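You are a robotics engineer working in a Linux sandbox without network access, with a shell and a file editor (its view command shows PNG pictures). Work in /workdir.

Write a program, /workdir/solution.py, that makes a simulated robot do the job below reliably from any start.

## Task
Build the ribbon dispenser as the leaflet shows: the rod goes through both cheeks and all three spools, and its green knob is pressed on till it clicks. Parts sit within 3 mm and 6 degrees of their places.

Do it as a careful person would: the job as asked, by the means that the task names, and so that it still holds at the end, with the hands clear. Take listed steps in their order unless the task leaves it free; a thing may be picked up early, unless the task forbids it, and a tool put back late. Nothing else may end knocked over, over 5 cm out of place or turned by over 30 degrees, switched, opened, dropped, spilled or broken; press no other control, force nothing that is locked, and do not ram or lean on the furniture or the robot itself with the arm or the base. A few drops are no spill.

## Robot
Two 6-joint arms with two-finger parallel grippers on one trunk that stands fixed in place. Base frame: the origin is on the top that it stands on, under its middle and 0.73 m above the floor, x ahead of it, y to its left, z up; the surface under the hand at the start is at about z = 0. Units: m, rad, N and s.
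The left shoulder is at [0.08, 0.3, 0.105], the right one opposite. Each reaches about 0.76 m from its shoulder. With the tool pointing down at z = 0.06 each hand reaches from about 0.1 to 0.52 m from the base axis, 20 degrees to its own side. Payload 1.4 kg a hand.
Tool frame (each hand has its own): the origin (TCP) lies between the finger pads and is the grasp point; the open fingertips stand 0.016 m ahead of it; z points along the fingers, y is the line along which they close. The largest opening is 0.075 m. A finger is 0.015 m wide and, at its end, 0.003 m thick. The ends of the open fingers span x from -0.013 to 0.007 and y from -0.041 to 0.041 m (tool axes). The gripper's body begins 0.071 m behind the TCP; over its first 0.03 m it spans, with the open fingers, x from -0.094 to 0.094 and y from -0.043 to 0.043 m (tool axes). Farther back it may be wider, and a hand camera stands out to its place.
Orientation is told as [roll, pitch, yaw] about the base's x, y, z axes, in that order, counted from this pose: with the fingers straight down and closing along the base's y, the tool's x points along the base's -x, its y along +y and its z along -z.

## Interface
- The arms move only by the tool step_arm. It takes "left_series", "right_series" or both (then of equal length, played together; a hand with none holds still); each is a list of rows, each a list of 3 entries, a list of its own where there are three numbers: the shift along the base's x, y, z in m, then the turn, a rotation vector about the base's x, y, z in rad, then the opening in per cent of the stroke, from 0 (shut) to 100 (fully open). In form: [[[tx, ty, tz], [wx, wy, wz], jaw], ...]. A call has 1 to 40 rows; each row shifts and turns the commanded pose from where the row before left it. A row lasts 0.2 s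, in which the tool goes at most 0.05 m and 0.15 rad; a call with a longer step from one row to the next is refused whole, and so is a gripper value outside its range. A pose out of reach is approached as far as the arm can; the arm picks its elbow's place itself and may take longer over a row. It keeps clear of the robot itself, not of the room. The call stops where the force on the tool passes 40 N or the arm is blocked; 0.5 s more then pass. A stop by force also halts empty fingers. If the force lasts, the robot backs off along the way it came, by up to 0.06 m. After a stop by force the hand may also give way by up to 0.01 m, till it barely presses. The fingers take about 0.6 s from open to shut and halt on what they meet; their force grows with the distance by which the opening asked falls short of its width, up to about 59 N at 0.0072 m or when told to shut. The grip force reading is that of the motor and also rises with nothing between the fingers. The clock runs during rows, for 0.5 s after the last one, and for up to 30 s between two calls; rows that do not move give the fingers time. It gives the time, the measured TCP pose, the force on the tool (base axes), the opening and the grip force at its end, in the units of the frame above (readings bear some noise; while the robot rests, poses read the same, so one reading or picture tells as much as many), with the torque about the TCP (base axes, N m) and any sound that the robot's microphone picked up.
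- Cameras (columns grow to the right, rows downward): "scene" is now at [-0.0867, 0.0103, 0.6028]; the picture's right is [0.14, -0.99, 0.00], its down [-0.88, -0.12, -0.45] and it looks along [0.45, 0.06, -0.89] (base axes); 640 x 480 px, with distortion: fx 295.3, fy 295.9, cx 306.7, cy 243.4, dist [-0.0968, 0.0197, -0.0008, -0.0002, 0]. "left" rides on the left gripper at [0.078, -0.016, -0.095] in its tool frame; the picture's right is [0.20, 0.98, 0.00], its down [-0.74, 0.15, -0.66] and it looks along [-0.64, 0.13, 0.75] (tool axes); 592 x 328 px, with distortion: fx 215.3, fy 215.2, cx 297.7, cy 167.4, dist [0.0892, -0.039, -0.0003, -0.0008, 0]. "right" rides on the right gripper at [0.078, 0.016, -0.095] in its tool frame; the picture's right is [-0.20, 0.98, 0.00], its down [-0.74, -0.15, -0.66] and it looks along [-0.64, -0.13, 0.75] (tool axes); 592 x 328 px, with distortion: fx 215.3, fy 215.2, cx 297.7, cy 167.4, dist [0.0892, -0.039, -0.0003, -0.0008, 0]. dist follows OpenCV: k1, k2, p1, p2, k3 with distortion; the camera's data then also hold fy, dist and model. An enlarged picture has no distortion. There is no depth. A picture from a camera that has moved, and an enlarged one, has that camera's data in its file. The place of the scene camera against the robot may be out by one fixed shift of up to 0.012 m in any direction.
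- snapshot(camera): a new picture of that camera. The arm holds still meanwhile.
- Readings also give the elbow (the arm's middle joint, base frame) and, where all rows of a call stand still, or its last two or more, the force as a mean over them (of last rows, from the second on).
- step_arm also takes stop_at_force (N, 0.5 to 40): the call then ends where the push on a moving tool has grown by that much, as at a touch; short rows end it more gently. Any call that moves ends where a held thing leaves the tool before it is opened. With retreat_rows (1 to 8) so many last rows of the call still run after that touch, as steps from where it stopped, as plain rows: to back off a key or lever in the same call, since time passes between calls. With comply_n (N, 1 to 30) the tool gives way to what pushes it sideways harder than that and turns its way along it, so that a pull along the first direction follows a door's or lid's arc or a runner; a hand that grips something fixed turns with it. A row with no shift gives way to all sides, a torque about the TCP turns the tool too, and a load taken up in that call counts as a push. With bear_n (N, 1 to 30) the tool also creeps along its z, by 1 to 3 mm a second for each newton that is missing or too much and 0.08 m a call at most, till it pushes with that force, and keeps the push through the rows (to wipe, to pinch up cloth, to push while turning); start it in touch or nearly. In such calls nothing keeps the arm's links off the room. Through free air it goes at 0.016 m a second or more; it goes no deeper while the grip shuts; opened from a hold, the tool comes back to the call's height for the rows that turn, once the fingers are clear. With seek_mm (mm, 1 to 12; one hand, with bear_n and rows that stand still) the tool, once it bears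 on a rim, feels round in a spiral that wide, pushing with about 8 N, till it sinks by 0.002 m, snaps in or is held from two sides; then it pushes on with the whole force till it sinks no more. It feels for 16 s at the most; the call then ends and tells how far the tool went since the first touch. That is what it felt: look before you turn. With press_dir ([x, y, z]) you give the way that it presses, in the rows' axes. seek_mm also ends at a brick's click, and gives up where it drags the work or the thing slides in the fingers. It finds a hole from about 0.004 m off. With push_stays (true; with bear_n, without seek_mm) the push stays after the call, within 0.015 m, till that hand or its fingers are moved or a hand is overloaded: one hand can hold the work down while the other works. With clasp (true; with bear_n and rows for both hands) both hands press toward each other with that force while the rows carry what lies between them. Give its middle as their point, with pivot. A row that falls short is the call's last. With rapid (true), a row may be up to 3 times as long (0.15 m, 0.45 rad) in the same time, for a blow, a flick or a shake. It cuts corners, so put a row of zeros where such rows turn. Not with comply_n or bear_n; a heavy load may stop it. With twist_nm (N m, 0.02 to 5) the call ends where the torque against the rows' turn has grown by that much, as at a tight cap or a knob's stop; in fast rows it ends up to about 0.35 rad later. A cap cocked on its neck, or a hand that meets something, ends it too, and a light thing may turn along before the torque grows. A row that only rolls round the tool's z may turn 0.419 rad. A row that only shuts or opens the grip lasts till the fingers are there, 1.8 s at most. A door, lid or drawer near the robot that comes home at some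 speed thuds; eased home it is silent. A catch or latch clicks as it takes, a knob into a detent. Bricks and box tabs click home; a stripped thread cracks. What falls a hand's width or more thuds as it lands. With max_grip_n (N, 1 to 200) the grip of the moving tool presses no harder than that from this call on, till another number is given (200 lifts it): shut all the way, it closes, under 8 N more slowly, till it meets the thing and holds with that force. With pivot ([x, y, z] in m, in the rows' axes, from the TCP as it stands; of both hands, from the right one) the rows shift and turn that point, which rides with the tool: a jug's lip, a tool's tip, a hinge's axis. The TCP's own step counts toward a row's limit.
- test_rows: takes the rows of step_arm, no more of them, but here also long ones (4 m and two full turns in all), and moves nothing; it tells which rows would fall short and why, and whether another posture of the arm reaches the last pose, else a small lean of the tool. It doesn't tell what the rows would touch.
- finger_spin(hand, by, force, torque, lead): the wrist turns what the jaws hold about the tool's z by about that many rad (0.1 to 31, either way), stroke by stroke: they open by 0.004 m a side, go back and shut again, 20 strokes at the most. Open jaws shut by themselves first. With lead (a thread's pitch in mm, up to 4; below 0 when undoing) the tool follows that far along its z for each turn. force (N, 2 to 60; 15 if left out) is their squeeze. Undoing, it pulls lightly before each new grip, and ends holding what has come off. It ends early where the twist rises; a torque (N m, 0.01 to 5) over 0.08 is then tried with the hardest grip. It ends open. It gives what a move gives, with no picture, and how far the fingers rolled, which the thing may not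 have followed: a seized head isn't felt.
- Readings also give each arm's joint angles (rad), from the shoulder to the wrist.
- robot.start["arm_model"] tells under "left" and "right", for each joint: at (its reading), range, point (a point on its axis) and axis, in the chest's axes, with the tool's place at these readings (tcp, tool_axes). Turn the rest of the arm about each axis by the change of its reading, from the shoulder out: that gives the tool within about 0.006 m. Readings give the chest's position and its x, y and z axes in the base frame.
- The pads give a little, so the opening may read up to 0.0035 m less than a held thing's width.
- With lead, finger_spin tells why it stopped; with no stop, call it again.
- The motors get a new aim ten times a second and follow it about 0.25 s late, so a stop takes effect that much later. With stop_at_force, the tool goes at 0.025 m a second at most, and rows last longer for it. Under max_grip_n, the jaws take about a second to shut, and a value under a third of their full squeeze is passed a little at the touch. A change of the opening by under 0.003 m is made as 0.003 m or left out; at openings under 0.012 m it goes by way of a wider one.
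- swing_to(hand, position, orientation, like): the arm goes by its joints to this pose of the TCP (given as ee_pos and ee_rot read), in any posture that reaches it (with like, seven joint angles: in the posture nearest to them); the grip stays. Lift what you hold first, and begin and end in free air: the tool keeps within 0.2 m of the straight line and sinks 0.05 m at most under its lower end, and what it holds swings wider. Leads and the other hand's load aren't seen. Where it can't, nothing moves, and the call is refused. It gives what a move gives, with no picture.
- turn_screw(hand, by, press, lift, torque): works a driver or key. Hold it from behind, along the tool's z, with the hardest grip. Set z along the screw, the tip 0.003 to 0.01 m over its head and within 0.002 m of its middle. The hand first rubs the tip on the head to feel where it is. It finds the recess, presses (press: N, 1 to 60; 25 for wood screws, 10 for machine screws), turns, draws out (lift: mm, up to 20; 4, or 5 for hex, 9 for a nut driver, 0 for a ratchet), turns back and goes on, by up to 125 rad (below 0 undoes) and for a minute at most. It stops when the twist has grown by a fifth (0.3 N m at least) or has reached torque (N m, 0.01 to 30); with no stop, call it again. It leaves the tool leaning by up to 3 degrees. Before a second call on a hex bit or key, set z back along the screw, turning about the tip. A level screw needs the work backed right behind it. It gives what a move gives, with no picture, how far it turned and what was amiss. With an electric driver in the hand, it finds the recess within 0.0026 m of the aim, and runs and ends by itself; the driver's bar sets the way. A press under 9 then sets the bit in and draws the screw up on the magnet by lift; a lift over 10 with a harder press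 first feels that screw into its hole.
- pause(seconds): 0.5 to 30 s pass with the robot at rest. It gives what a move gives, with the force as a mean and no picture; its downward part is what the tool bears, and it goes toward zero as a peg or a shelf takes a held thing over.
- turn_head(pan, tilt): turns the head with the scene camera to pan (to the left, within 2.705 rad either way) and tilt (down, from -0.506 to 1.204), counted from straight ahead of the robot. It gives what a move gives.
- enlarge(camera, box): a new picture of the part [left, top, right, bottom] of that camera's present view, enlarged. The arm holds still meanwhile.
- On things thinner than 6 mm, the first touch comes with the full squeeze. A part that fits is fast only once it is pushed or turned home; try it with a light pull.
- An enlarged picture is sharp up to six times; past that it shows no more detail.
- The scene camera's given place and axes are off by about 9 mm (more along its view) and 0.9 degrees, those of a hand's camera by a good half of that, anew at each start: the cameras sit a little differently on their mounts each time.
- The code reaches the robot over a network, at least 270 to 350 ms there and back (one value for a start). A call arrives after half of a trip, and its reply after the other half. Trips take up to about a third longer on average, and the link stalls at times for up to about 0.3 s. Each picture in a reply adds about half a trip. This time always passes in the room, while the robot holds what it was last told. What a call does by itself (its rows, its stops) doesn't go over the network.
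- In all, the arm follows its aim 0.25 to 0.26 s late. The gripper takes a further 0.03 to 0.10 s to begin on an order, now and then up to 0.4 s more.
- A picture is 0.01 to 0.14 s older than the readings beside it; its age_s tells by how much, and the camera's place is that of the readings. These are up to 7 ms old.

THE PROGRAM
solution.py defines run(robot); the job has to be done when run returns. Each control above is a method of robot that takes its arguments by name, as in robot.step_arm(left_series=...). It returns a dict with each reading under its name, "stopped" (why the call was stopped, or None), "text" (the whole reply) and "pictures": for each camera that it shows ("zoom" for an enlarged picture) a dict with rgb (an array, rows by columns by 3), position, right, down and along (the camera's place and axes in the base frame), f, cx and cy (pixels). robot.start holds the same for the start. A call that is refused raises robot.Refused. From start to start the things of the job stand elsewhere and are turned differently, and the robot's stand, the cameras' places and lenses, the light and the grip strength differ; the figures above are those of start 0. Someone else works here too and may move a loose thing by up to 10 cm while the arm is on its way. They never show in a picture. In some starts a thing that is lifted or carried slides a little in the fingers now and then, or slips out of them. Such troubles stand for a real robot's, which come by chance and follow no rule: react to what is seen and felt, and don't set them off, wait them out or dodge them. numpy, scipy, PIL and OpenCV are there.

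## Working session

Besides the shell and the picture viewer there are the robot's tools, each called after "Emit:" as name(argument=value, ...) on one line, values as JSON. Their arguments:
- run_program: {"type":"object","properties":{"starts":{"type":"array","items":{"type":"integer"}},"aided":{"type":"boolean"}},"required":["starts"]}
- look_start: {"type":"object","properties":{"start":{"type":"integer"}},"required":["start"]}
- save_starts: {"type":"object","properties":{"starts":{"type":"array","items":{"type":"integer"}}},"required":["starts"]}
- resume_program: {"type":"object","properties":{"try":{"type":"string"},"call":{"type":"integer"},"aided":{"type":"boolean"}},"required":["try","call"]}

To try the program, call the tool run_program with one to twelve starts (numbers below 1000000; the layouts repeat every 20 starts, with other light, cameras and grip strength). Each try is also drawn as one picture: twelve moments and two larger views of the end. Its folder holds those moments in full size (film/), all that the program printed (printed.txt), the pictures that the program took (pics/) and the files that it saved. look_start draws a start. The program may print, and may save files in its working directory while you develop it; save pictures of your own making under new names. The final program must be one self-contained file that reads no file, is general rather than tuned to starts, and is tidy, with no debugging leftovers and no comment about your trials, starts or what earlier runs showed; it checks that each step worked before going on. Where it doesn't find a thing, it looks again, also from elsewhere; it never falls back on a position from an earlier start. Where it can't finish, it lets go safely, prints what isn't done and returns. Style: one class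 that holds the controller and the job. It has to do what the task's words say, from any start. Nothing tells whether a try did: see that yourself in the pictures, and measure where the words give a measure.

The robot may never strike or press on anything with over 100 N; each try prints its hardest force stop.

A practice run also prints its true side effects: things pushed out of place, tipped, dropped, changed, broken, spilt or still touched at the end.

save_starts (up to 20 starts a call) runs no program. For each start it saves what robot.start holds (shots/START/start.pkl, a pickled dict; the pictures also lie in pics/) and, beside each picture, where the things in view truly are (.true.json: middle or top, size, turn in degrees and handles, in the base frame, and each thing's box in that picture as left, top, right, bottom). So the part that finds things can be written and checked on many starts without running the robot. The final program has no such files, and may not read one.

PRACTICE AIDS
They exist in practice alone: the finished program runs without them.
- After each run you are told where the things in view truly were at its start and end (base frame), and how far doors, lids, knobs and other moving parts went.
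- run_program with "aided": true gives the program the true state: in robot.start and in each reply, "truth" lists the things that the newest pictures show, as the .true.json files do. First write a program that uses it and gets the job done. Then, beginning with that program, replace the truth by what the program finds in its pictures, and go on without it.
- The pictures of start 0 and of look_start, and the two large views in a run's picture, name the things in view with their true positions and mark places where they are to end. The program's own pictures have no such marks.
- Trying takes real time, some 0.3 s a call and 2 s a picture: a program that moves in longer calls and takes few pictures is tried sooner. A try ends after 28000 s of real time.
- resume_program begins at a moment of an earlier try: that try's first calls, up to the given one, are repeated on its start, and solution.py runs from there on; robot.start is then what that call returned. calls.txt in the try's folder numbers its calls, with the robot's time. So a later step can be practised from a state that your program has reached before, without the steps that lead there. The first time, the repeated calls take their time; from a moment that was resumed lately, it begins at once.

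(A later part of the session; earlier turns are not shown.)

```bash
cd /workdir && sed -n 1,520p src/g_control.py
```

```text
# ---------------------------------------------------------------- the robot at work

class DispenserBuilder:
    """Keeps a model of the hands and the parts, fits it to what the cameras see and moves by it."""

    def __init__(self, robot):
        self.robot, self.reading = robot, robot.start
        self.shapes, self.things = all_shapes(), {}
        self.grips = {name: grips(name) for name in ("base", *PLACES)}
        self.hands, self.cameras, self.lost, self.barred = {}, {}, {}, {}
        self.overview, self.rack_drawn, self.clicked = None, False, False
        for name in HANDS:
            hand = self.hands[name] = body(name + " hand", None, None, self.read_pose(name), UNSIGHTED)
            hand.arm = arm_model(robot.start["arm_model"][name], robot.start["chest position"])
            hand.links = body(name + " arm", None, None, frame(), slack(0, 0))
            hand.errors, hand.sighted, hand.opening, hand.load, hand.grip = np.zeros(9), frame(), STROKE, None, None
            hand.command, hand.sag, hand.push, hand.side = hand.local, np.zeros(6), np.zeros(3), np.sign(hand.local[1, 3])
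        for name, picture in robot.start["pictures"].items():
            camera = self.cameras[name] = body(name, None, self.hands.get(name), camera_pose(picture), slack(0, 0))
            camera.picture, camera.table = picture, table_colour(picture["rgb"])
        shoulders = [hand.arm.points[0] for hand in self.hands.values()]
        self.stand = body("stand", stand_shape(shoulders), None, frame(), slack(0, 0))
        self.columns = np.array([np.zeros(3), *shoulders]) * [1, 1, 0]
        self.follow_readings()

    # ------------------------------------------------------------ readings and motion

    def read_pose(self, hand):
        axes = Rotation.from_euler("xyz", self.reading[hand + "_ee_rot"]).as_matrix() @ DOWN
        return frame(self.reading[hand + "_ee_pos"], axes)

    def angles(self, hand):
        return np.array(self.reading[hand + "_joint angles"])[JOINTS]

    def gap(self, hand):
        return self.reading[hand + "_finger_gap"]

    def error_effect(self, hand, angles):
        """How offsets of the six joints and of the arm's foot move the tool away from its reading."""
        return np.c_[forward(self.hands[hand].arm, angles[None])[1][0], np.eye(6, 3)]

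    def follow_readings(self):
        for name, hand in self.hands.items():
            error = self.error_effect(name, self.angles(name)) @ hand.errors
            hand.local = hand.expected = nudge(self.read_pose(name), error)
            travel = np.linalg.norm(twist_to(hand.sighted, hand.local) * np.repeat([3, 0.6], 3))
            hand.slack = UNSIGHTED * min(0.35 + travel, 1)
            hand.shape = hand_shape(self.gap(name), self.cameras[name].local)
            hand.links.shape = arm_shape(hand.arm, self.angles(name))

    def learn_errors(self, name):
        """Puts what a fit has shown of a hand's true pose down to the errors of its arm."""
        hand, effect = self.hands[name], self.error_effect(name, self.angles(name))
        spread = effect * np.r_[[1.0 * DEG] * 6, [2 * MM] * 3] ** 2
        hand.errors = hand.errors + spread.T @ np.linalg.solve(spread @ effect.T, twist_to(hand.expected, hand.local))
        note("   hand", name, show(twist_to(hand.expected, hand.local)), "error", show(twist_to(self.read_pose(name), hand.local)), self.angles(name).tolist(), "%.1f" % (hand.slack[0] / MM))
        hand.expected = hand.sighted = hand.local

    def aims(self, hand, poses):
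        """The commands at which the tool truly comes to rest in these poses, pushing with the hand's set force."""
        gripper, read = self.hands[hand], poses
        for _ in range(3):
            angles, margin = solve_arm(gripper.arm, read)
            angles[margin < -0.3] = self.angles(hand)
            read = [nudge(pose, -self.error_effect(hand, row) @ gripper.errors) for pose, row in zip(poses, angles)]
        free, jacobian, _ = forward(gripper.arm, angles)
        angles = np.clip(angles + gripper.push @ jacobian[:, :3] / STIFFNESS, *(gripper.arm.limits + [0.04, -0.04]).T)
        strained = forward(gripper.arm, angles)[0]
        return [nudge(pose, twist_to(a, b) - gripper.sag) for pose, a, b in zip(read, free, strained)]

    def commands(self, hand, path, pace, shake):
        """Commands that lead through these poses at pace metres a row; a fading shake frees the joints' friction."""
        poses = [self.hands[hand].command]
        for goal in self.aims(hand, path) if path else []:
            last, twist = poses[-1], twist_to(poses[-1], goal)
            count = 1 + int(max(np.linalg.norm(twist[:3]) / pace, np.linalg.norm(twist[3:]) / min(0.14, 12 * pace)))
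            poses += [nudge(last, twist * (k + 1) / count) for k in range(count)]
        if shake:
            poses += poses[-1:] * 5
            quiver = self.error_effect(hand, self.angles(hand))[:, :6] @ [1, 1, -1, 1, 1, 1] * shake
            sizes = [(-1) ** k * min(k, 1, (len(poses) - 1 - k) / 5) for k in range(len(poses))]
            poses = [nudge(pose, size * quiver) for pose, size in zip(poses, sizes)]
        return poses

    def rows(self, hand, poses):
        steps = [twist_to(*pair).tolist() for pair in zip(poses, poses[1:] or poses)]
        return [[step[:3], step[3:], float(100 * self.hands[hand].opening / STROKE)] for step in steps]

    def move(self, paths, pace=0.03, shake=0.0, **options):
        """Leads one hand or both along their paths; tells whether they went all the way."""
        series = {}
        for name, path in paths.items():
            poses = self.commands(name, path, pace, shake)
            series[name + "_series"], self.hands[name].command = self.rows(name, poses), poses[-1]
        length = max(map(len, series.values()))
        for rows in series.values():
            rows += [[[0, 0, 0], [0, 0, 0], rows[-1][2]]] * (length - len(rows))
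        for first in range(0, length, 40):
            self.reading = self.robot.step_arm(**{key: rows[first:first + 40] for key, rows in series.items()}, **options)
            short = self.reading["stopped"] or "out of reach" in self.reading["text"]
            if short:
                for name in paths:
                    self.hands[name].command = self.read_pose(name)
                break
        self.follow_readings()
        return not short

    def route(self, hand, goal, height=0.115):
        """Up, over by the joints at a safe height, and down to the goal."""
        arm, start = self.hands[hand].arm, self.hands[hand].local
        ends = []
        for pose in (start, goal):
            lifts = np.linspace(max(height - pose[2, 3], 0), 0, 8)
            angles, margin = solve_arm(arm, [raised(pose, lift) for lift in lifts])
            ends.append(angles[np.argmax(np.minimum(margin, 0.03))])
        way = forward(arm, np.linspace(*ends, 2 + int(np.abs(ends[1] - ends[0]).max() / 0.13)))[0]
        lowest = np.array([apply(pose, self.bulk(hand, STROKE))[:, 2].min() for pose in way])
        floor = np.minimum(np.linspace(way[0, 2, 3], way[-1, 2, 3], len(way)), height) - 0.02
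        return [*map(raised, way, np.maximum(floor - lowest, 0)), goal]

    def meets_body(self, hand, goal):
        """Whether the arm would meet the robot itself on its way to this pose, or to one a little nearer to its body."""
        key = hand, goal.round(4).tobytes()
        if key not in self.barred:
            inward = unit(min(self.columns - goal[:3, 3] * [1, 1, 0], key=np.linalg.norm))
            *way, above, goal = self.route(hand, nudge(goal, np.r_[6 * MM * inward, 0, 0, 0]))
            way = [*way[::2], above, raised(goal, HOVER), goal]
            rows = self.rows(hand, [self.hands[hand].command, *self.aims(hand, way)])
            self.barred[key] = "would meet" in self.robot.test_rows(**{hand + "_series": rows})["text"]
        return self.barred[key]

    def park(self, *hands):
        paths = {}
        for hand in hands:
            side = self.hands[hand].side
            goal = frame(self.hands[hand].arm.points[0] * [1, 1, 0] + [0.15, 0.11 * side, 0.13], tool_axes(10 * side, 0))
            if distance(self.hands[hand].local, goal) > 0.02:
                paths[hand] = self.route(hand, goal)
        if paths:
            self.move(paths, 0.045)

    def watch(self, hand):
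        """Brings a free hand to where its camera looks along the base from that hand's end."""
        gripper, middle = self.hands[hand], where(self.things["base"])[:3, 3]
        busy = np.clip((self.hands[other_hand(hand)].local[1, 3] - middle[1]) * gripper.side, 0, 0.08)
        spot = np.array([max(middle[0], 0.27), middle[1] + (0.21 + busy) * gripper.side, 0.115])
        goal = frame(spot, tool_axes(heading(middle - spot) / DEG, 25))
        gripper.opening = STROKE
        if distance(gripper.local, goal) > 0.03:
            self.go(hand, self.route(hand, goal), 0.04)

    # ------------------------------------------------------------ looking

    def scene(self):
        robot = [part for hand in self.hands.values() for part in (hand, hand.links)]
        return [*self.things.values(), *robot, self.stand]

    def view(self, camera, points=None, margin=0.015):
        """A new picture, enlarged round the points if there are any."""
        if points is None:
            picture = self.robot.snapshot(camera=camera)["pictures"][camera]
        else:
            box = zoom_box(self.cameras[camera], points, margin)
            picture = self.robot.enlarge(camera=camera, box=box)["pictures"]["zoom"]
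        return make_view(picture, self.cameras[camera])

    def calibrate(self, pan):
        """Finds how the hands' cameras sit by their own fingers, and the scene camera by the plates under the arms."""
        scene_camera = self.cameras["scene"]
        self.robot.turn_head(pan=pan, tilt=float(88 * DEG - np.arctan(235 / scene_camera.picture["f"])))
        self.park(*HANDS)
        picture = self.robot.snapshot(camera="scene")["pictures"]["scene"]
        scene_camera.table = table_colour(picture["rgb"])
        attach(scene_camera, None, camera_pose(picture), slack(10, 0.6))
        views = [make_view(picture, scene_camera)]
        search(views, [self.stand], [self.stand], scene_camera, slack(12, 0.5), (5, 3, 2))
        refine(views, [self.stand], [self.stand], (10, 6, 4))
        ends = self.stand.shape.edges[:, :3]
        self.stand.views = [self.view("scene", ends[side * ends[:, 1] > 0], 0.03) for side in (1, -1)]
        refine(self.stand.views, [self.stand], [self.stand], (20, 10, 5, 3))
        for name, hand in self.hands.items():
            camera = self.cameras[name]
            camera.slack = slack(4, 0.3)
            views = [self.view(name, apply(hand.local, [[0, -0.05, 0], [0, 0.05, 0]]), 0.025)]
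            search(views, [hand], [hand], camera, camera.slack)
            refine(views, [hand], [hand])
            attach(camera, hand, where(camera), slack(0, 0))

    def family(self, root):
        return [thing for thing in self.things.values() if rides_on(thing, root)]

    def fit_board(self, board, guess, turns, view):
        """Fits a board, with what it bears, from a guess turned in each way; tells how much the best fit shows."""
        family, fits = self.family(board), []
        for turn in [*turns, turns[0]]:
            for thing in family:
                thing.local = thing.expected
            board.local = guess @ frame(axes=rot(Z * turn * DEG))
            search([view], family, self.scene(), board, SHIFTED)
            board.expected = board.local
            refine([view], family, self.scene(), free=family)
            fits.append((np.mean([thing.seen for thing in family]), [thing.local for thing in family]))
            if fits[-1][0] == max(fit[0] for fit in fits):
                guess = board.local @ frame(axes=rot(-Z * turn * DEG))
        share, places = max(fits, key=lambda fit: fit[0])
        for thing, place in zip(family, places):
            thing.local = place
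        board.expected = board.local
        note("try", board.name, np.array([f[0] for f in fits]), versus(board))
        return share

    def find_board(self, board, camera):
        """Looks for a board on the whole table; gives the enlarged view in which it fits best, if any does."""
        others = [where(other)[:3, 3] for other in self.things.values() if other.name in BOARDS and other is not board]
        fits, family = [(0.45, None, [])], self.family(board)
        for guess in board_guesses(self.view(camera), board.name) + [board.local] * (self.overview is not None):
            if max(fit[0] for fit in fits) < 0.6 and all(np.linalg.norm(guess[:3, 3] - other) > 0.05 for other in others):
                board.local = guess
                view = self.view(camera, np.vstack([corners(thing) for thing in family]), 0.025)
                fits.append((self.fit_board(board, guess, (0, 90 if board.name == "rack" else 180), view), view, remember(family)))
        _, view, found = max(fits, key=lambda fit: fit[0])
        restore(found)
        return view

    def survey(self):
        """Finds the base and the holders with their parts, then fixes the scene camera's place by all of them."""
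        self.things, views = {}, list(self.stand.views)
        for name in BOARDS:
            board = self.things[name] = body(name, self.shapes[name], None, frame(), ON_TABLE)
            for part, (holder, place, play) in WAITING.items():
                if holder == name:
                    self.things[part] = body(part, self.shapes[part], board, frame(np.array(place) * MM), play)
            views.append(self.find_board(board, "scene"))
            if views[-1] is None:
                raise RuntimeError(f"the {name} is not in sight")
        refine(views, [self.stand, *self.things.values()], self.scene(), (5, 4, 3, 2.5))
        note(fit_report(views[2:], list(self.things.values()), self.scene()))
        for thing in [self.cameras["scene"], *(self.things[name] for name in BOARDS)]:
            thing.expected = thing.local
        self.cameras["scene"].slack, self.overview = slack(0, 0), self.view("scene")

    def lock_part(self, views, part):
        """Fits one part: a held one may have slid down, a loose one may lie nearer to the scene camera or farther."""
        places, pose = [], where(part)
        if part.parent is None:
            sight = unit(pose[:3, 3] - where(self.cameras["scene"])[:3, 3])
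            places = [frame(sight * depth * MM) @ pose for depth in (-8, 8, -16, 16, -24, 24, -32)]
        elif part.parent.name in HANDS:
            places = [raised(pose, -drop * MM) for drop in range(3, 22, 3)]
        lock_on(views, [part], self.scene(), part, [width * part.slack for width in (1, 2.5, 1, 2.5, 4)], places)
        part.expected = part.local

    def look(self, cameras, root, *parts):
        """Fits a thing with all that it bears, these parts and the hands whose cameras are used to new pictures."""
< truncated lines 257-260 >
...stack([corners(thing) for thing in things])) for camera in cameras]
        for view in views:
            hand, before = view.camera.parent, remember([*self.hands.values(), *standing])
            if hand is None:
                for each in roots:
                    lock_on([view], self.family(each), scene, each, [3 * each.slack] * 2)
            else:
                lock_on([view], standing, scene, hand, [hand.slack / 2, hand.slack] * 3)
            view.share = share_seen(*standing)
            if view.share < 0.42:
                note("BLIND", fit_report([view], standing, scene))
                restore(before)
        least = 0.55 if min(view.share for view in views) < 0.42 else 0
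        views = [view for view in views if view.share > least]
        hands = [view.camera.name for view in views if view.camera.name in HANDS]
        if len(cameras) - len(views) > bool(hands):
            self.follow_readings()
            raise RuntimeError(f"the {root.name} is not where it was")
        for part in parts:
            self.lock_part(views, part)
        refine(views, things, scene, (4, 3, 2.5), things + [self.hands[hand] for hand in hands])
        note(fit_report(views, things, scene))
        for hand in hands:
            self.learn_errors(hand)
        if root.name in BOARDS:
            root.local = level(root.local)
        root.expected = root.local
        for part in parts:
            if share_seen(part) < 0.35:
                raise RuntimeError(f"the {part.name} is not where it was")

    def lose(self, part):
        """Takes a part out of the model till it is found again."""
        self.lost.setdefault(part.name, where(part))
        attach(part, None, frame(-9 * Z), TUMBLED)

    def fit_seated(self, part, camera, holder, place, play):
        """Tries a part in a seat, or shifted along it; gives the fit's quality and what the part then is attached by."""
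        attach(part, holder, where(holder) @ place, play)
        view, scene = self.view(camera, corners(part), 0.03), self.scene()
        lock_on([view], [part], scene, part, [play * [stretch, 1, 1, 1, 1, 1] for stretch in (2, 4, 4)] + [3 * play] * 2)
        free = clearance(corners(part), [other for other in self.family(holder) if other.name in SPOOLS and other is not part])
        quality = fit_quality(view, part, scene) * (free > -3 * MM or part.name == "rod")
        if np.abs(part.local - place)[1:3, 3].max() < 3 * MM and part.local[0, 0] > np.cos(6 * DEG):
            return quality + 0.1, holder, where(part), play
        return quality, None, where(part), play

    def find_part(self, part, camera, news):
        """Looks for a lost part in its seats, and wherever its colour has newly turned up; tells whether it was found."""
        (holder, place, play), base, last = WAITING[part.name], self.things["base"], self.lost[part.name]
        spots = part_guesses(self.view(camera), news, part.name, last[:3, 3], self.scene())
        spots.insert(2, np.r_[last[:2, 3], 0.02])
        along = (inverse(where(base)) @ last)[0, 3] if part.name == "rod" else PLACES[part.name]
        fits = [self.fit_seated(part, camera, self.things[holder], frame(np.array(place) * MM), play),
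                self.fit_seated(part, camera, base, frame((along, 0, AXIS)), SEATED[part.name])]
        note("   seats", part.name, np.array([fit[0] for fit in fits]))
        while spots and max(fit[0] for fit in fits) < 0.62:
            view = self.view(camera, spots[:1], 0.17 if part.name == "rod" else 0.065)
            quality, pose = fit_loose(view, self.overview, part, self.scene(), spots.pop(0))
            note(fit_report([view], [part], self.scene()), quality)
            fits.append((quality, None, pose, TUMBLED))
        quality, *attachment = max(fits, key=lambda fit: fit[0])
        attach(part, *attachment)
        note("FOUND", part.name, camera, round(quality, 2), part.parent and part.parent.name, where(part)[:3, 3] / MM, where(part)[2, :3], versus(part, 99))
        if quality < 0.42:
            self.lose(part)
        elif part.parent is None:
            lay(part)
        return quality >= 0.42

    def lookouts(self, near):
        """Cameras to search with: first with the arms drawn back, then with one arm after the other over the table."""
        yield "scene"
        for name, hand in sorted(self.hands.items(), key=lambda item: -item[1].side * near[1]):
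            for yaw, reach in ((35, 0.18), (-15, 0.18), (-65, 0.19), (-35, 0.3)):
                spot = hand.arm.points[0] * [1, 1, 0] + rot(Z * yaw * hand.side * DEG) @ [reach, 0, 0.13]
                self.go(name, self.route(name, frame(spot, tool_axes(yaw * hand.side, 0))), 0.04)
                yield name
            yield "scene"
            self.park(name)

    def find(self, thing):
        """Searches for a thing from one place after another; only an empty holder may stay unfound."""
        before, lookouts = remember(self.family(thing)), self.lookouts(self.lost.get(thing.name, thing.local)[:3, 3])
        if thing.name in BOARDS:
            found = any(self.find_board(thing, camera) for camera in lookouts)
        else:
            news = table_news(self.view("scene"), self.overview, self.scene()[len(self.things):])
            found = any(self.find_part(thing, camera, news) for camera in lookouts)
        if not found:
            restore(before)
            if thing.name in ("base", *PLACES) or len(before) > 1:
                raise RuntimeError(f"the {thing.name} is not in sight")
        self.lost.pop(thing.name, None)
        self.park(*HANDS)

    def strays(self):
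        """The things that are not seen where they were left, those to be looked for first at the front."""
        roots, shares = [thing for thing in self.things.values() if thing.parent is None and thing.name not in self.lost], {}
        for root in roots:
            try:
                self.look(["scene"], root)
                shares[root.name] = max(root.seen, share_seen(*self.family(root)))
            except RuntimeError:
                shares[root.name] = 0.0
        names = [name for name in BOARDS if shares[name] < 0.6] + list(self.lost)
        for name in reversed(PLACES):
            threaded = name not in ("rod", "knob") and self.rod_entered() and self.rod_tip()[0] * MM < PLACES[name]
            if not threaded and (shares.get(name, 1) < 0.5 or share_seen(self.things[name]) < 0.35):
                names.append(name)
        return names

    def take_stock(self):
        """Checks with the arms drawn back that everything is where it was left, and looks for what is not."""
        self.park(*HANDS)
        sought = []
        while strays := [name for name in self.strays() if name not in sought]:
            sought.append(strays[0])
            if strays[0] in PLACES:
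                self.lose(self.things[strays[0]])
            self.find(self.things[strays[0]])
        if all(self.things[name].parent is not None for name in PLACES):
            self.overview = self.view("scene")

    # ------------------------------------------------------------ handling parts

    def easiest(self, hand, name, poses, grip, opening, room=MM / 2):
        """Of these poses of a part, the one at which the hand best manages this grip: its cost and its index."""
        arm, tools = self.hands[hand].arm, np.array(poses) @ grip.pose
        lean, tilt = np.arcsin(np.abs(tools[:, 2, 1]).clip(0, 1)) / DEG, np.arctan2(-tools[:, 2, 0], -tools[:, 2, 2]) / DEG
        upright = np.flatnonzero((lean < (25 if len(poses) > 2 else 45)) & (np.abs(tilt) < 62))
        if not len(upright):
            return np.inf, None
        angles, margin = solve_arm(arm, [backed(tool, lift) for tool in tools[upright] for lift in (0, HOVER)])
        margin = margin.reshape(-1, 2).min(1)
        cost = np.abs(tilt[upright] - grip.tilt) / 40 + lean[upright] / 15 + 2 * ramp(margin, 0.35, 0.05) ** 2 + \
            0.5 * ramp(angles[::2, 2], 2.2, 2.6)
        others = [thing for thing in self.things.values() if not rides_on(thing, self.things[name])] + [self.stand]
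        for k in np.argsort(cost):
            if margin[k] > 0.06 and clearance(apply(tools[upright[k]], self.bulk(hand, opening)), others) > room:
                return cost[k], upright[k]
        return np.inf, None

    def bulk(self, hand, opening):
        if (hand, opening) not in self.shapes:
            self.shapes[hand, opening] = hand_points(opening, self.cameras[hand].local)
        return self.shapes[hand, opening]

    def takes(self, name, start, hands, final):
        """The ways to take a part from this pose; where room is short, the fingers open less and may brush things."""
        starts, ways = equivalents(name, start), []
        for hand in hands:
            for grip in [grip for grip in self.grips[name] if grip.final or not final]:
                for spare, room, extra in ((22, 0.5, 0), (8, -2, 2.5)):
                    opening = min(grip.width + spare * MM, STROKE)
                    cost, first = self.easiest(hand, name, starts, grip, opening, room * MM)
                    if cost < np.inf:
                        ways.append(SimpleNamespace(cost=cost + extra + grip.cost, hand=hand, grip=grip, opening=opening,
                                                    start=starts[first], turn=inverse(start) @ starts[first]))
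                        break
        return ways

    def best_carry(self, name, takes, goal):
        """Of these ways to take a part, the easiest one that also brings it to this pose, if there is one."""
        goals, carries = equivalents(name, goal), []
        for take in takes:
            cost, last = self.easiest(take.hand, name, goals, take.grip, take.grip.width + 0.005, -MM / 2)
            if cost < np.inf:
                carries.append(SimpleNamespace(**{**vars(take), "cost": take.cost + 2 * cost, "goal": goals[last]}))
        for carry in sorted(carries, key=lambda carry: carry.cost):
            if not any(self.meets_body(carry.hand, pose @ carry.grip.pose) for pose in (carry.start, carry.goal)):
                return carry
        return None

    def holds(self, hand):
        gripper = self.hands[hand]
        return gripper.load is not None and self.gap(hand) > 0.4 * gripper.grip.width and self.reading[hand + "_grasp_force"] > 5

    def go(self, hand, path, pace=0.03, **options):
        """Moves a hand and makes sure that it got there with its load."""
        arrived = self.move({hand: path}, pace, **options)
        if self.hands[hand].load is not None and not self.holds(hand):
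            raise RuntimeError(f"the {self.hands[hand].load.name} has left the hand")
        if not arrived or path and distance(self.hands[hand].local, path[-1]) > 0.02:
            raise RuntimeError(f"the {hand} hand did not get to its place")

    def settle(self, hand, pose, shake=0.014):
        """Brings a hand to rest and learns how far from its command it hangs."""
        self.go(hand, [pose], 0.006, shake=shake)
        sag = np.clip(twist_to(self.hands[hand].command, self.read_pose(hand)), -MOST_SAG, MOST_SAG)
        self.hands[hand].sag += (0.6 if shake else 0.45) * (sag - self.hands[hand].sag)
        note("   sag", show(self.hands[hand].sag), "miss", show(twist_to(pose, self.hands[hand].local)))

    def set_fingers(self, hand, opening, **options):
        self.hands[hand].opening = opening
        self.move({hand: []}, **options)

    def grasp(self, name, carry):
        """Shuts the fingers on a part, which they centre and square between them."""
        thing, hand, grip = self.things[name], self.hands[carry.hand], carry.grip
        self.set_fingers(carry.hand, 0, max_grip_n=200 if name in ("rod", "knob") else 40)
        if abs(self.gap(carry.hand) - grip.width + MM) > 4 * MM:
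            raise RuntimeError(f"the fingers missed the {name}")
        hand.load, hand.grip, hand.source = thing, grip, (thing.parent, thing.local @ carry.turn)
        held = inverse(hand.local) @ where(thing) @ carry.turn
        held = frame(axes=turn_between((held @ grip.pose)[:3, 1], Y)) @ held
        held[1, 3] -= (held @ grip.pose)[1, 3]
        closing = np.abs(grip.pose[:3, 1]) > 0.5
        turn = np.where(closing, 2 if name == "knob" else 5, grip.play) * [name in (*CHEEKS, "base"), 1, 1]
        attach(thing, hand, hand.local @ held, slack(np.where(closing, 0.5, 3), turn))

    def sight_loose(self, hand, part):
        """Fits a loose part and the hand above it; where that hand's camera disagrees, it finds the part anew."""
        board = min((self.things[name] for name in BOARDS), key=lambda other: distance(other.local, part.local))
        try:
            self.look(["scene", hand], *[board] * (distance(board.local, part.local) < 0.16), part)
            share = share_seen(part, camera=hand)
        except RuntimeError:
            share = 0.0
        if share < 0.5:
            before, view = remember([part]), self.view(hand, corners(part), 0.04)
            quality = fit_loose(view, None, part, self.scene(), part.local[:3, 3])[0]
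            note("ANEW", share, quality, fit_report([view], [part], self.scene()))
            if quality > max(share, 0.45):
                lay(part)
            elif share > 0.3:
                restore(before)
            else:
                self.lose(part)
                raise RuntimeError(f"the {part.name} is not where it seemed to be")

    def pick(self, name, carry):
        """Takes hold of a part. A grip counts as less easy each time it is tried, so that others get their turn.

        The knob's block is wider than the knob, so the fingers narrow above it before they come down."""
        thing, hand, grip = self.things[name], self.hands[carry.hand], carry.grip
        loose, narrow = thing.parent is None and name in PLACES, thing.parent is not None and name == "knob"

        def aim(lift):
            return backed(where(thing) @ carry.turn @ grip.pose, lift)

        def height():
            return twist_to(aim(0), hand.local)[2]

        hand.opening, grip.cost, above = STROKE, grip.cost + (1.2 if loose else 0.4), 6.5 * MM * narrow
        self.go(carry.hand, self.route(carry.hand, aim(HOVER + 0.015)), 0.04)
        self.settle(carry.hand, aim(HOVER + 0.015))
        if loose:
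            self.sight_loose(carry.hand, thing)
            if self.easiest(carry.hand, name, [where(thing) @ carry.turn], grip, carry.opening, -5 * MM)[1] is None:
                raise RuntimeError(f"the {name} lies otherwise than it seemed")
        else:
            self.look(["scene", carry.hand], *reversed(lineage(thing)))
        hand.opening = carry.opening
        self.go(carry.hand, [aim(HOVER), aim(above)], 0.006)
        if narrow:
            self.settle(carry.hand, aim(above), 0.009)
        self.look([carry.hand], lineage(thing)[-1])
        self.go(carry.hand, [aim(above)], 0.006, shake=0.009)
        if narrow:
            self.set_fingers(carry.hand, grip.width + 3 * MM)
```

```bash
cd /workdir && sed -n 255,262p src/g_control.py; echo ...; sed -n 520,800p src/g_control.py
```

```text
    def look(self, cameras, root, *parts):
        """Fits a thing with all that it bears, these parts and the hands whose cameras are used to new pictures."""
        roots, scene = [root] + [part for part in parts if part.parent is None], self.scene()
        standing = [thing for each in roots for thing in self.family(each)]
        things = standing + [part for part in parts if not any(rides_on(part, each) for each in roots)]
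        views = [self.view(camera, np.vstack([corners(thing) for thing in things])) for camera in cameras]
        for view in views:
            hand, before = view.camera.parent, remember([*self.hands.values(), *standing])
...
            self.set_fingers(carry.hand, grip.width + 3 * MM)
            self.go(carry.hand, [aim(0)], 0.002, shake=0.004)
        while not narrow and above > -6 * MM and height() > 1.5 * MM:
            above -= height()
            self.go(carry.hand, [aim(max(above, -8 * MM))], 0.002)
        if height() > 2 * MM:
            self.go(carry.hand, [aim(height() - 1.5 * MM)], 0.002, shake=0.006)
        note("   grasp", name, show(twist_to(aim(0), hand.local)), above / MM)
        self.grasp(name, carry)

    def tool_for(self, hand, pose):
        """The tool's pose that brings its load to this pose."""
        return pose @ inverse(self.hands[hand].load.local)

    def release(self, *hands):
        """Eases the hands off their loads, opens them a little and draws them up."""
        self.move({hand: [self.hands[hand].local] for hand in hands}, 0.004)
        for hand in hands:
            self.hands[hand].opening, self.hands[hand].load = min(self.gap(hand) + 0.008, STROKE), None
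        self.move({hand: [] for hand in hands})
        self.move({hand: [backed(self.hands[hand].local, HOVER + 0.01)] for hand in hands}, 0.012)

    # ------------------------------------------------------------ the job

    def draw_rack_out(self):
        """Where a cheek stands too near the robot's body to be taken, draws the rack a little away by the other one."""
        rack, cheeks = self.things["rack"], [self.things[name] for name in CHEEKS]

        def room(cheek, shift=0):
            return (np.linalg.norm((self.columns - where(cheek)[:3, 3] - shift)[:, :2], axis=1) - BARRED_ZONES).min()

        if self.rack_drawn or any(cheek.parent is not rack for cheek in cheeks) or min(map(room, cheeks)) > 0:
            return
        outline = apply(raised(rack.local, 0.003), rack.shape.edges[:, :3] * [1.1, 1.1, 1])
        others = [thing for thing in self.things.values() if not rides_on(thing, rack)]
        shifts = [length * rot(Z * yaw * DEG) @ X for length in (0.02, 0.034) for yaw in range(0, 360, 10)]
        shift = max(shifts, key=lambda step: min(room(cheek, step) for cheek in cheeks) +
                    10 * min(clearance(outline + step, others), 0))
        handle = max(cheeks, key=room)
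        carry = self.best_carry(handle.name, self.takes(handle.name, where(handle), HANDS, True), where(handle))
        note("RACK", [room(cheek) for cheek in cheeks], shift, [room(cheek, shift) for cheek in cheeks], carry and carry.hand)
        if carry:
            hand = self.hands[carry.hand]
            self.pick(handle.name, carry)
            attach(handle, rack, rack.local @ hand.source[1], IN_SLOT)
            rack.local = rack.expected = frame(shift) @ rack.local
            hand.load, self.rack_drawn = None, True
            self.go(carry.hand, [frame(shift + MM * Z) @ hand.local], 0.004)
            self.release(carry.hand)
            self.take_stock()

    def obstacles(self, names):
        """Boxes round the head's pole and round those of these things that stand on the table beside the base."""
        found = [(np.zeros(2), 0.0, np.array([0.045, 0.045]), 0.3)]
        for root in [self.things[name] for name in names if self.things[name].parent is None and name != "base"]:
            yaw = heading(root.local[:3, 0])
            points = np.vstack([corners(thing) for thing in self.family(root)]) @ rot(Z * yaw)
            low, high = points.min(0), points.max(0)
            found.append(((rot(Z * yaw) @ (low + high))[:2] / 2, yaw, (high - low)[:2] / 2, high[2]))
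        return found

    def base_move(self, start, end, obstacles):
        """The hand, grip and way that bring the base to its work place, or as near it as one grip can."""
        carries, short = [], wrap(end[2] - start[2])
        for turn in (short, short - np.sign(short) * 2 * np.pi):
            way, tops = base_way(start, np.r_[end[:2], start[2] + turn], obstacles)
            lift = np.clip(tops[tops < 0.2].max(initial=0) + 0.012, 0.03, 0.085)
            poses = [frame((x, y, lift), rot(Z * yaw)) for x, y, yaw in [start, *way]]
            for take in self.takes("base", self.things["base"].local, HANDS, True):
                margin = np.minimum.accumulate(solve_arm(self.hands[take.hand].arm, np.array(poses) @ take.grip.pose)[1])
                stops = np.flatnonzero((margin[1:] > 0.1) & ((tops == 0) | (np.arange(len(way)) == len(way) - 1)))
                for last in stops[-1:]:
                    rest = np.abs(way[last] - way[-1]) @ [10, 10, 1]
                    take.cost = 0.2 * take.cost + 10 * (rest > 1e-6) + rest + 0.3 * abs(turn) + 20 * lift - \
                        min(margin[last + 1], 0.4)
                    take.poses = poses[:last + 2]
                    carries.append(take)
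        for carry in sorted(carries, key=lambda carry: carry.cost):
            if not self.meets_body(carry.hand, carry.start @ carry.grip.pose):
                return carry
        raise RuntimeError("the base is out of reach")

    def place_base(self):
        """Lays the base across between the arms, so that one hand can work at each of its ends."""
        base = self.things["base"]
        leeway = np.array([0.015, 0.015, 8 * DEG]) * (2 if len(self.family(base)) > 1 else 1)
        for _ in range(4):
            obstacles = self.obstacles(self.things)
            start, end = np.r_[base.local[:2, 3], heading(base.local[:3, 0])], work_place(obstacles)
            if any((np.abs(wrap(place - start)) < leeway).all() for place in (end, work_place(self.obstacles(BOARDS)))):
                return
            carry = self.base_move(start, end, obstacles)
            note("base", start, end, carry.hand, carry.cost, carry.poses[-1][:3, 3])
            self.park(other_hand(carry.hand))
            self.pick("base", carry)
            down = raised(carry.poses[-1], -carry.poses[-1][2, 3])
            path = [carry.poses[0], *carry.poses[:0:-2][::-1]]
            self.go(carry.hand, [self.tool_for(carry.hand, pose) for pose in path], 0.018)
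            self.go(carry.hand, [self.tool_for(carry.hand, raised(down, -2 * MM))], 0.006)
            attach(base, None, down, ON_TABLE)
            self.release(carry.hand)
            self.take_stock()
        raise RuntimeError("the base could not be brought between the arms")

    def in_base(self, name):
        return inverse(where(self.things["base"])) @ where(self.things[name])

    def stations(self, name):
        """Free places where a part can be put down, the best first: the holder there, if any, and the pose on it."""
        points = np.vstack([part.corners for part in self.shapes[name].solids])
        points = np.vstack([points, (points + points[::-1]) / 2])
        for holder, place in holder_places(name):
            others = [thing for thing in self.things.values() if thing.name not in (name, holder)]
            if clearance(apply(where(self.things[holder]) @ place, points), others) > 2 * MM:
                yield self.things[holder], place
        room = table_room(self.view("scene"))
        for pose in table_places(name, points):
            if room[tuple(((apply(pose, points)[:, :2] - MAP_LOW) / CELL).astype(int).T)].min() > 0.018:
                yield None, pose

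    def lift(self, name, carry):
        note("carry", name, carry.hand, carry.cost, "grip", self.grips[name].index(carry.grip) if 0 else [g is carry.grip for g in self.grips[name]].index(True), carry.opening)
        self.park(other_hand(carry.hand))
        self.pick(name, carry)
        self.go(carry.hand, [raised(self.hands[carry.hand].local, 0.02)], 0.005)

    def set_down(self, hand, holder, place):
        """Lowers the hand's load to a place on a holder or on the table till it bears there, and lets it go."""
        load = self.hands[hand].load
        self.go(hand, self.route(hand, self.tool_for(hand, raised(where(holder) @ place, HOVER)), 0.13))
        self.settle(hand, self.tool_for(hand, raised(where(holder) @ place, HOVER - 0.01)))
        if holder is not None:
            self.look(["scene", hand], holder, load)
        pose = where(holder) @ place
        for up in np.arange(9, -16, -3) * MM:
            self.go(hand, [self.tool_for(hand, raised(pose, up))], 0.003)
            if where(load)[2, 3] > pose[2, 3] + up + 3 * MM:
                break
        attach(load, holder, pose, IN_TROUGH)
        if holder is None:
            lay(load)
        self.release(hand)

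    def bring_near(self, name, goal, hands):
        """Puts a part where one of these hands can take it in a grip that suits its goal, or else nearer to that."""
        self.park(*HANDS)
        takes, plans = self.takes(name, where(self.things[name]), HANDS, False), []
        for rank, (holder, place) in zip(range(150), self.stations(name)):
            carry = self.best_carry(name, takes, where(holder) @ place)
            if carry:
                onward = self.best_carry(name, self.takes(name, carry.goal, hands, True), goal)
                plans.append((carry.cost + (onward.cost if onward else 100) + 2 * (holder is None) + 0.02 * rank, carry, holder))
            if sum(plan[0] < 100 for plan in plans) == 10:
                break
        if not plans:
            raise RuntimeError(f"the {name} is out of reach")
        _, carry, holder = min(plans, key=lambda plan: plan[0])
        note("station", name, carry.hand, holder and holder.name, carry.goal[:3, 3] / MM, carry.goal[:3, 0], np.sort([plan[0] for plan in plans])[:6])
        self.lift(name, carry)
        self.set_down(carry.hand, holder, inverse(where(holder)) @ carry.goal)
        self.take_stock()

    def best_pass(self, name, goal):
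        """The easiest way to lift a part with one hand and pass it to the other in a grip that suits its goal."""
        passes = []
        for hand, giver in self.hands.items():
            taker, tools = self.hands[other_hand(hand)], meetings(giver.side)
            margins = solve_arm(giver.arm, tools)[1]
            tools, margins = tools[margins > 0.2], margins[margins > 0.2]
            onwards = [SimpleNamespace(**{**vars(onward), "turn": turn}) for turn in equivalents(name, frame())
                       for onward in self.takes(name, goal, [other_hand(hand)], True)]
            for take in self.takes(name, where(self.things[name]), [hand], False):
                fingers = body(hand, hand_shape(take.grip.width + 0.008, self.cameras[hand].local), None, frame(Z), None)
                for onward in onwards:
                    between = inverse(take.grip.pose) @ onward.turn @ onward.grip.pose
                    room = clearance(apply(frame(Z) @ between, self.bulk(onward.hand, onward.opening)), [fingers])
                    if room > 3 * MM:
                        margin = np.minimum(margins, solve_arm(taker.arm, tools @ between)[1])
                        facing = np.minimum(-tools[:, 1, 2] * giver.side, (tools @ between)[:, 1, 2] * giver.side)
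                        cost = 4 * ramp(margin, 0.6, 0) ** 2 + 100 * (margin < 0.15) - 3 * facing + 2 * ramp(room, 0.015, 0)
                        passes.append((cost.min() + take.cost + 2 * onward.cost, take, onward, tools[cost.argmin()]))
        for _, take, onward, meeting in sorted(passes, key=lambda way: way[0]):
            if not self.meets_body(take.hand, take.start @ take.grip.pose):
                return take, onward, meeting
        raise RuntimeError(f"the {name} is out of reach")

    def look_across(self, giver, taker):
        """Fits a part in the giving hand, and the taking hand to both, by the cameras of the two hands."""
        part, hand, scene = self.hands[giver].load, self.hands[taker], self.scene()
        views = [self.view(camera, corners(part), 0.03) for camera in (giver, taker)]
        self.lock_part(views[:1], part)
        if share_seen(part) < 0.35:
            raise RuntimeError(f"the {part.name} is not seen in the hand")
        lock_on(views[1:], [part, self.hands[giver]], scene, hand, [hand.slack / 2, hand.slack] * 3)
        refine(views, [part, *self.hands.values()], scene, (4, 3, 2.5), [part, hand])
        note(fit_report(views, [part, *self.hands.values()], scene))
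        self.learn_errors(taker)

    def pass_over(self, name, seat):
        """Lifts a fallen part and takes it over with the other hand; gives that hand and the pose for its seat."""
        base = self.things["base"]
        take, onward, meeting = self.best_pass(name, where(base) @ seat)
        taker, seat = self.hands[onward.hand], inverse(where(base)) @ onward.start

        def aim(short):
            return backed(where(self.things[name]) @ onward.turn @ onward.grip.pose, short)

        note("PASS", take.hand, [g is onward.grip for g in self.grips[name]].index(True), meeting[:3, 2])
        self.lift(name, take)
        self.go(take.hand, self.route(take.hand, meeting, 0.14))
        self.settle(take.hand, meeting)
        checkpoint(self, "held out")
        taker.opening = onward.grip.width + 0.026
        self.go(onward.hand, self.route(onward.hand, aim(0.09)))
        for short in (0.06, 0.035):
            self.settle(onward.hand, aim(short))
            self.look_across(take.hand, onward.hand)
        self.go(onward.hand, [aim(0.035), aim(0)], 0.005, shake=0.009)
        self.grasp(name, onward)
        taker.source = base, seat
        self.release(take.hand)
        self.go(onward.hand, [backed(taker.local, 0.05)], 0.01)
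        self.park(take.hand)
        return onward.hand, seat

    def fetch(self, name, seat, hands):
        """Picks a part up in a grip that suits this pose in the base's frame; gives the hand and the pose."""
        base = self.things["base"]
        for _ in range(3):
            carry = self.best_carry(name, self.takes(name, where(self.things[name]), hands, True), where(base) @ seat)
            if carry:
                seat = inverse(where(base)) @ carry.goal
                self.lift(name, carry)
                return carry.hand, seat
            if name in CHEEKS:
                return self.pass_over(name, seat)
            self.bring_near(name, where(base) @ seat, hands)
        raise RuntimeError(f"the {name} cannot be taken in a grip that suits its place")

    def lower_cheek(self, hand, holder, seat):
        """Sets one corner of the tab into the slot, feeling across for it, then rights the cheek and pushes it home."""
        corner = frame(np.array([0, 20, -HOLE - TAB]) * MM)
        goal, outward = where(holder) @ seat @ corner, np.sign(seat[0, 3] * seat[0, 0])

        def poses(*stops):
            return [self.tool_for(hand, goal @ frame(np.array([x * outward, y, z]) * MM, rot(-X * lean * DEG))
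                                  @ inverse(corner)) for x, y, z, lean in stops]

        self.go(hand, poses((1.5, -3, 28, 9)), 0.005)
        for across in (0.5, -1.2, 2, -2.5):
            self.go(hand, poses((across, -3, 14, 9), (across, -3, 5.5, 9)), 0.002, shake=0.008)
            note("   corner", show(twist_to(frame(), inverse(goal) @ where(self.hands[hand].load) @ corner)))
            if (inverse(goal) @ where(self.hands[hand].load) @ corner)[2, 3] < 8 * MM:
                break
        self.go(hand, poses((0, 3.5, 6, 9), (0, 3.5, 5, 3), (0, 3, 1, 1), (0, -2, -3, -1), (0, 0, -3, 0)), 0.0015, shake=0.008)

    def insert(self, hand, holder, seat, cameras):
        """Sets a cheek into a slot or a spool into its bay, and lets it go once it is seen to sit there."""
        load = self.hands[hand].load
        self.go(hand, self.route(hand, self.tool_for(hand, raised(where(holder) @ seat, HOVER + 0.005)), 0.14))
        if other_hand(hand) in cameras:
            self.watch(other_hand(hand))
        for _ in range(5):
            self.settle(hand, self.tool_for(hand, raised(where(holder) @ seat, HOVER)))
            self.look(cameras, holder, load)
            if load.name in CHEEKS:
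                self.lower_cheek(hand, holder, seat)
            else:
                path = [self.tool_for(hand, raised(where(holder) @ seat, up * MM)) for up in (25, -2.5)]
                self.go(hand, path, 0.003, shake=0.008)
            self.go(hand, [self.hands[hand].local], 0.004)
            self.look(cameras, holder, load)
            miss = twist_to(where(holder) @ seat, where(load))
            note("SEAT", load.name, show(miss))
            if np.linalg.norm(miss[:3]) < 3 * MM and miss[2] < 1.5 * MM:
                attach(load, holder, where(holder) @ seat, SEATED[load.name])
                return self.release(hand)
        raise RuntimeError(f"the {load.name} does not go into its place")

    def rod_at(self, tip, aside=(0, 0)):
        """The right tool's pose that holds the rod's tip at this x and this far aside from the axis (mm).
```

```bash
cd /workdir && sed -n 800,1046p src/g_control.py
```

```text
        """The right tool's pose that holds the rod's tip at this x and this far aside from the axis (mm).

        The head is kept a little high: the near cheek rises with it, where a low head would lever the tip up."""
        swing = rot(np.cross(-X, [0, aside[0], aside[1] - 1.5]) * MM / ROD)
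        place = frame((tip * MM + ROD, 0, AXIS + 2.2 * MM), swing @ self.hands["right"].roll)
        return self.tool_for("right", where(self.things["base"]) @ place)

    def rod_tip(self):
        """Where the rod's tip is: along the dispenser's axis and off it (mm)."""
        return (apply(self.in_base("rod"), -ROD * X) - AXIS * Z) / MM

    def slide(self, hand, pose_at, start, end, aside):
        """Leads a hand along the dispenser's axis in short steps, so that it keeps its line."""
        for x in np.linspace(start, end, 2 + int(abs(end - start) / 3))[1:]:
            self.settle(hand, pose_at(x, aside), 0.0)

    def slide_rod(self, tip, aside=(0, 0), cameras=("scene", "left")):
        self.slide("right", self.rod_at, self.rod_tip()[0], tip, aside)
        self.look(cameras, self.things["base"], self.things["rod"])
        note("TIP", tip, aside, self.rod_tip(), self.in_base("rod")[1:3, 0] / DEG, self.things["base"].local[:2, 3] / MM)
        return self.rod_tip()[0] < tip + 3.5

    def push_rod(self):
        """Pushes the rod in hole by hole; where it misses one, it draws back and tries again a little aside."""
        hand = self.hands["right"]
        for before, behind in HOLES:
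            if self.rod_tip()[0] < behind:
                continue
            for aside in PECKS:
                if self.rod_tip()[0] > before + 2:
                    self.slide_rod(before, aside)
                sag = hand.sag.copy()
                if self.slide_rod(behind, aside):
                    break
                hand.sag = sag
                self.go("right", [self.rod_at(before + 8, aside)], 0.003)
            else:
                raise RuntimeError("the rod does not go through")
        self.slide_rod(-81)

    def rod_entered(self):
        tip = self.rod_tip()
        return -95 < tip[0] < 72 and np.linalg.norm(tip[1:]) < 8 and self.in_base("rod")[0, 0] > 0.97

    def hold_rod(self):
        """Takes the rod by its head as it lies in the holes."""
        pose = where(self.things["rod"])
        carry = self.best_carry("rod", self.takes("rod", pose, ["right"], True), pose)
        if not carry:
            raise RuntimeError("the rod's head is out of reach")
        self.pick("rod", carry)
        self.hands["right"].roll = turn_between(self.in_base("rod")[:3, 0], X) @ self.in_base("rod")[:3, :3]

    def thread_rod(self):
        base, rod, entered = self.things["base"], self.things["rod"], self.rod_entered()
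        if entered:
            self.hold_rod()
        else:
            self.hands["right"].roll = self.fetch("rod", frame((0.088 + ROD, 0, AXIS)), ["right"])[1][:3, :3]
            self.go("right", self.route("right", self.rod_at(100), 0.09))
        self.hands["left"].opening = STROKE
        beyond = frame(np.minimum(base.local[:3, 3] + [0.12, 0.02, 0.12], 0.38), tool_axes(-115, 35))
        self.go("left", self.route("left", beyond), 0.04)
        checkpoint(self, "rod held")
        for tip in [self.rod_tip()[0]] if entered else (92, 83, 75):
            self.slide_rod(tip, cameras=CAMERAS)
        rod.slack = ROD_GUIDED
        self.push_rod()
        attach(rod, base, where(base) @ frame((self.in_base("rod")[0, 3], 0, ROD_HEIGHT)), IN_HOLES)
        self.release("right")

    def knob_at(self, depth, aside=(0, 0)):
        """The left tool's pose that holds the knob this deep on the rod's tip, and this far from the axis (mm)."""
        place = frame(np.array([self.rod_tip()[0] + depth - 11, *aside]) * MM + (AXIS + MM / 2) * Z, self.hands["left"].roll)
        return self.tool_for("left", where(self.things["base"]) @ place)

    def knob_depth(self):
        note("KNOB", apply(self.in_base("rod"), -ROD * X) / MM - [0, 0, AXIS / MM], apply(self.in_base("knob"), 11 * MM * X) / MM - [0, 0, AXIS / MM], self.in_base("knob")[1:3, 0] / DEG, self.things["base"].local[:2, 3] / MM)
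        return apply(self.in_base("knob"), 11 * MM * X)[0] / MM - self.rod_tip()[0]

    def slip_knob_on(self):
        """Tries the knob's mouth on the rod's tip and round it till it slips on."""
        hand, base, rod, knob = self.hands["left"], *(self.things[name] for name in ("base", "rod", "knob"))
        for aside in PECKS:
            self.settle("left", self.knob_at(-13, aside))
            self.look(["scene", "left"], base, rod, knob)
            self.slide("left", self.knob_at, self.knob_depth(), -4, aside)
            self.look(["scene", "left"], base, rod, knob)
            sag = hand.sag.copy()
            self.slide("left", self.knob_at, self.knob_depth(), 6, aside)
            if self.knob_depth() > 3:
                return
            hand.sag = sag
        raise RuntimeError("the knob does not find the rod's tip")

    def squeeze(self):
        """Presses the hands toward each other, harder and harder till the knob clicks, and keeps them in line."""
        along = where(self.things["base"])[:3, 0]
        goals = {name: hand.local for name, hand in self.hands.items()}
        sags = {name: hand.sag.copy() for name, hand in self.hands.items()}
        force, rise, self.clicked = 0.0, 2.0, False
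        while force > 0 or rise > 0:
            force = max(force + rise, 0)
            for name, hand in self.hands.items():
                stray = twist_to(goals[name], hand.local)
                ahead = np.r_[along * (stray[:3] @ along), 0, 0, 0]
                goals[name] = nudge(goals[name], ahead * (name == "left"))
                hand.sag, hand.push = hand.sag + 0.4 * (stray - ahead), along * force * hand.side
            pressed = self.move({name: [goal] for name, goal in goals.items()}, 0.005)
            note("PRESS", force, *[show(twist_to(goals[name], self.hands[name].local)) for name in HANDS])
            self.clicked |= any(sound in str(self.reading.get("heard")) for sound in ("snap", "click"))
            if self.clicked or force >= 30 or not pressed:
                force, rise = force * pressed, -4.0
        for name, hand in self.hands.items():
            hand.sag, hand.push = sags[name], np.zeros(3)

    def press_knob(self):
        base, rod, knob = (self.things[name] for name in ("base", "rod", "knob"))
        _, seat = self.fetch("knob", frame((PLACES["knob"] - 0.025, 0, AXIS)), ["left"])
        self.hands["left"].roll = seat[:3, :3]
        self.go("left", self.route("left", self.knob_at(-30)))
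        self.hold_rod()
        short = self.in_base("rod")[0, 3] - PLACES["rod"] + MM
        self.go("right", [nudge(self.hands["right"].local, np.r_[-short * where(base)[:3, 0], 0, 0, 0])], 0.002, shake=0.01)
        attach(rod, base, where(base) @ frame((PLACES["rod"], 0, ROD_HEIGHT)), IN_HOLES)
        checkpoint(self, "both held")
        self.slip_knob_on()
        self.squeeze()
        if not self.clicked:
            raise RuntimeError("the knob does not click")
        for part in (rod, knob):
            attach(part, base, where(base) @ frame((PLACES[part.name] + MM, 0, ROD_HEIGHT)), IN_HOLES)
        self.release(*HANDS)

    def missing(self):
        """The parts that are still to be fitted, in their order."""
        return [name for name in PLACES if name not in self.things or self.things[name].parent is not self.things["base"]
                or abs(self.in_base(name)[0, 3] - PLACES[name]) > 7 * MM or name == "knob" and not self.clicked]

    def add_part(self, name):
        self.draw_rack_out()
        self.place_base()
        checkpoint(self, name)
        if name == "rod":
            self.thread_rod()
        elif name == "knob":
            self.press_knob()
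        else:
            hand, seat = self.fetch(name, frame((PLACES[name], 0, AXIS)), HANDS)
            self.insert(hand, self.things["base"], seat, CAMERAS)

    def misfits(self):
        """Measures the dispenser from above and from both ends; gives the parts that are off their places."""
        parts = [self.things[name] for name in PLACES]
        for hand in HANDS:
            self.watch(hand)
        for part in parts:
            part.slack = slack(1.5, (2 * (part.name in CHEEKS), 2, 2))
        self.look(CAMERAS, self.things["base"])
        self.park(*HANDS)
        places = {name: self.in_base(name) for name in PLACES}
        note("FINAL", *[name + show(np.r_[place[:3, 3] - (PLACES[name], 0, AXIS), 0, place[1:3, 0]]) for name, place in places.items()])
        return [name for name, place in places.items() if share_seen(self.things[name]) < 0.35
                or abs(place[0, 0]) < np.cos(6 * DEG) or np.linalg.norm(place[:3, 3] - (PLACES[name], 0, AXIS)) > 3 * MM]

    # ------------------------------------------------------------ setbacks

    def put_back(self, hand, by_sight):
        """Returns the hand's load to where it was taken, by sight or by touch alone; a rod that is well in stays in."""
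        load, (holder, place), base = self.hands[hand].load, self.hands[hand].source, self.things["base"]
        if load.name == "rod":
            for tip in (42, 63, 85):
                if by_sight and holder is not base and self.rod_entered() and 15 < self.rod_tip()[0] < tip:
                    self.slide_rod(tip, cameras=("scene", hand))
            if self.rod_entered():
                attach(load, base, where(load), IN_HOLES)
                return self.release(hand)
        if load.name == "knob" and np.linalg.norm(self.in_base("knob")[:3, 3] - (PLACES["knob"], 0, AXIS)) < 0.025:
            self.go(hand, [frame(-0.025 * where(base)[:3, 0]) @ self.hands[hand].local], 0.002)
        if not by_sight:
            self.set_down(hand, None, where(holder) @ place)
        elif holder is not None and (load.name in CHEEKS or holder is base):
            self.insert(hand, holder, place, ("scene", hand))
        else:
            self.set_down(hand, holder, place)

    def lower_load(self, hand):
        """Lowers the hand's load straight down, till it or the hand meets what is below."""
        gripper, load = self.hands[hand], self.hands[hand].load
        points = np.vstack([apply(where(load), load.shape.edges[:, :3]), apply(gripper.local, self.bulk(hand, STROKE))])
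        below = [thing for thing in self.things.values() if not rides_on(thing, load)]
        depth = next(depth for depth in np.arange(0, 1, 2 * MM) if clearance(points - depth * Z, below) < 0)
        self.move({hand: [raised(gripper.local, -depth)]}, 0.005)

    def let_go(self):
        """Frees both hands after a setback, the empty one first; what has got away from them is marked as lost."""
        for name in sorted(reversed(HANDS), key=self.holds):
            hand = self.hands[name]
            hand.sag, hand.push, hand.sighted = np.zeros(6), np.zeros(3), frame()
            for by_sight in (True, False):
                try:
                    if self.holds(name) and hand.load.name in PLACES:
                        self.go(name, [hand.local], 0.004)
                        self.put_back(name, by_sight)
                except (RuntimeError, self.robot.Refused) as setback:
                    note("TROUBLE in put_back:", setback)
                    print(f"While putting back: {setback}.")
            if self.holds(name):
                self.lower_load(name)
            if hand.load is not None and hand.load.name in PLACES:
                self.lose(hand.load)
            elif hand.load is not None:
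                attach(hand.load, None, level(where(hand.load)), ON_TABLE)
            self.release(name)
            self.park(name)
            hand.errors = np.zeros(9)
        self.follow_readings()

    def work(self):
        """Takes stock and adds the next part, till none is missing; after a setback it first frees the hands."""
        setbacks = 0
        for _ in range(MOST_STEPS):
            try:
                if self.overview is None:
                    self.calibrate((0.0, 0.12, -0.12)[setbacks % 3])
                    self.survey()
                else:
                    self.take_stock()
                if not self.missing():
                    misfits = self.misfits()
                    print(f"Not seen to sit right: {', '.join(misfits)}." if misfits else "The dispenser is built.")
                    return
                self.add_part(self.missing()[0])
            except (RuntimeError, ValueError, IndexError, self.robot.Refused) as setback:
                note("TROUBLE", repr(setback), trace_text(setback))
                checkpoint(self, "trouble")
                print(f"Setback: {setback}.")
                self.let_go()
                setbacks += 1
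                if setbacks == MOST_SETBACKS:
                    break
        self.park(*HANDS)
        print(f"Not done: {', '.join(self.missing()) or 'the last check'}.")


def run(robot):
    DispenserBuilder(robot).work()
```

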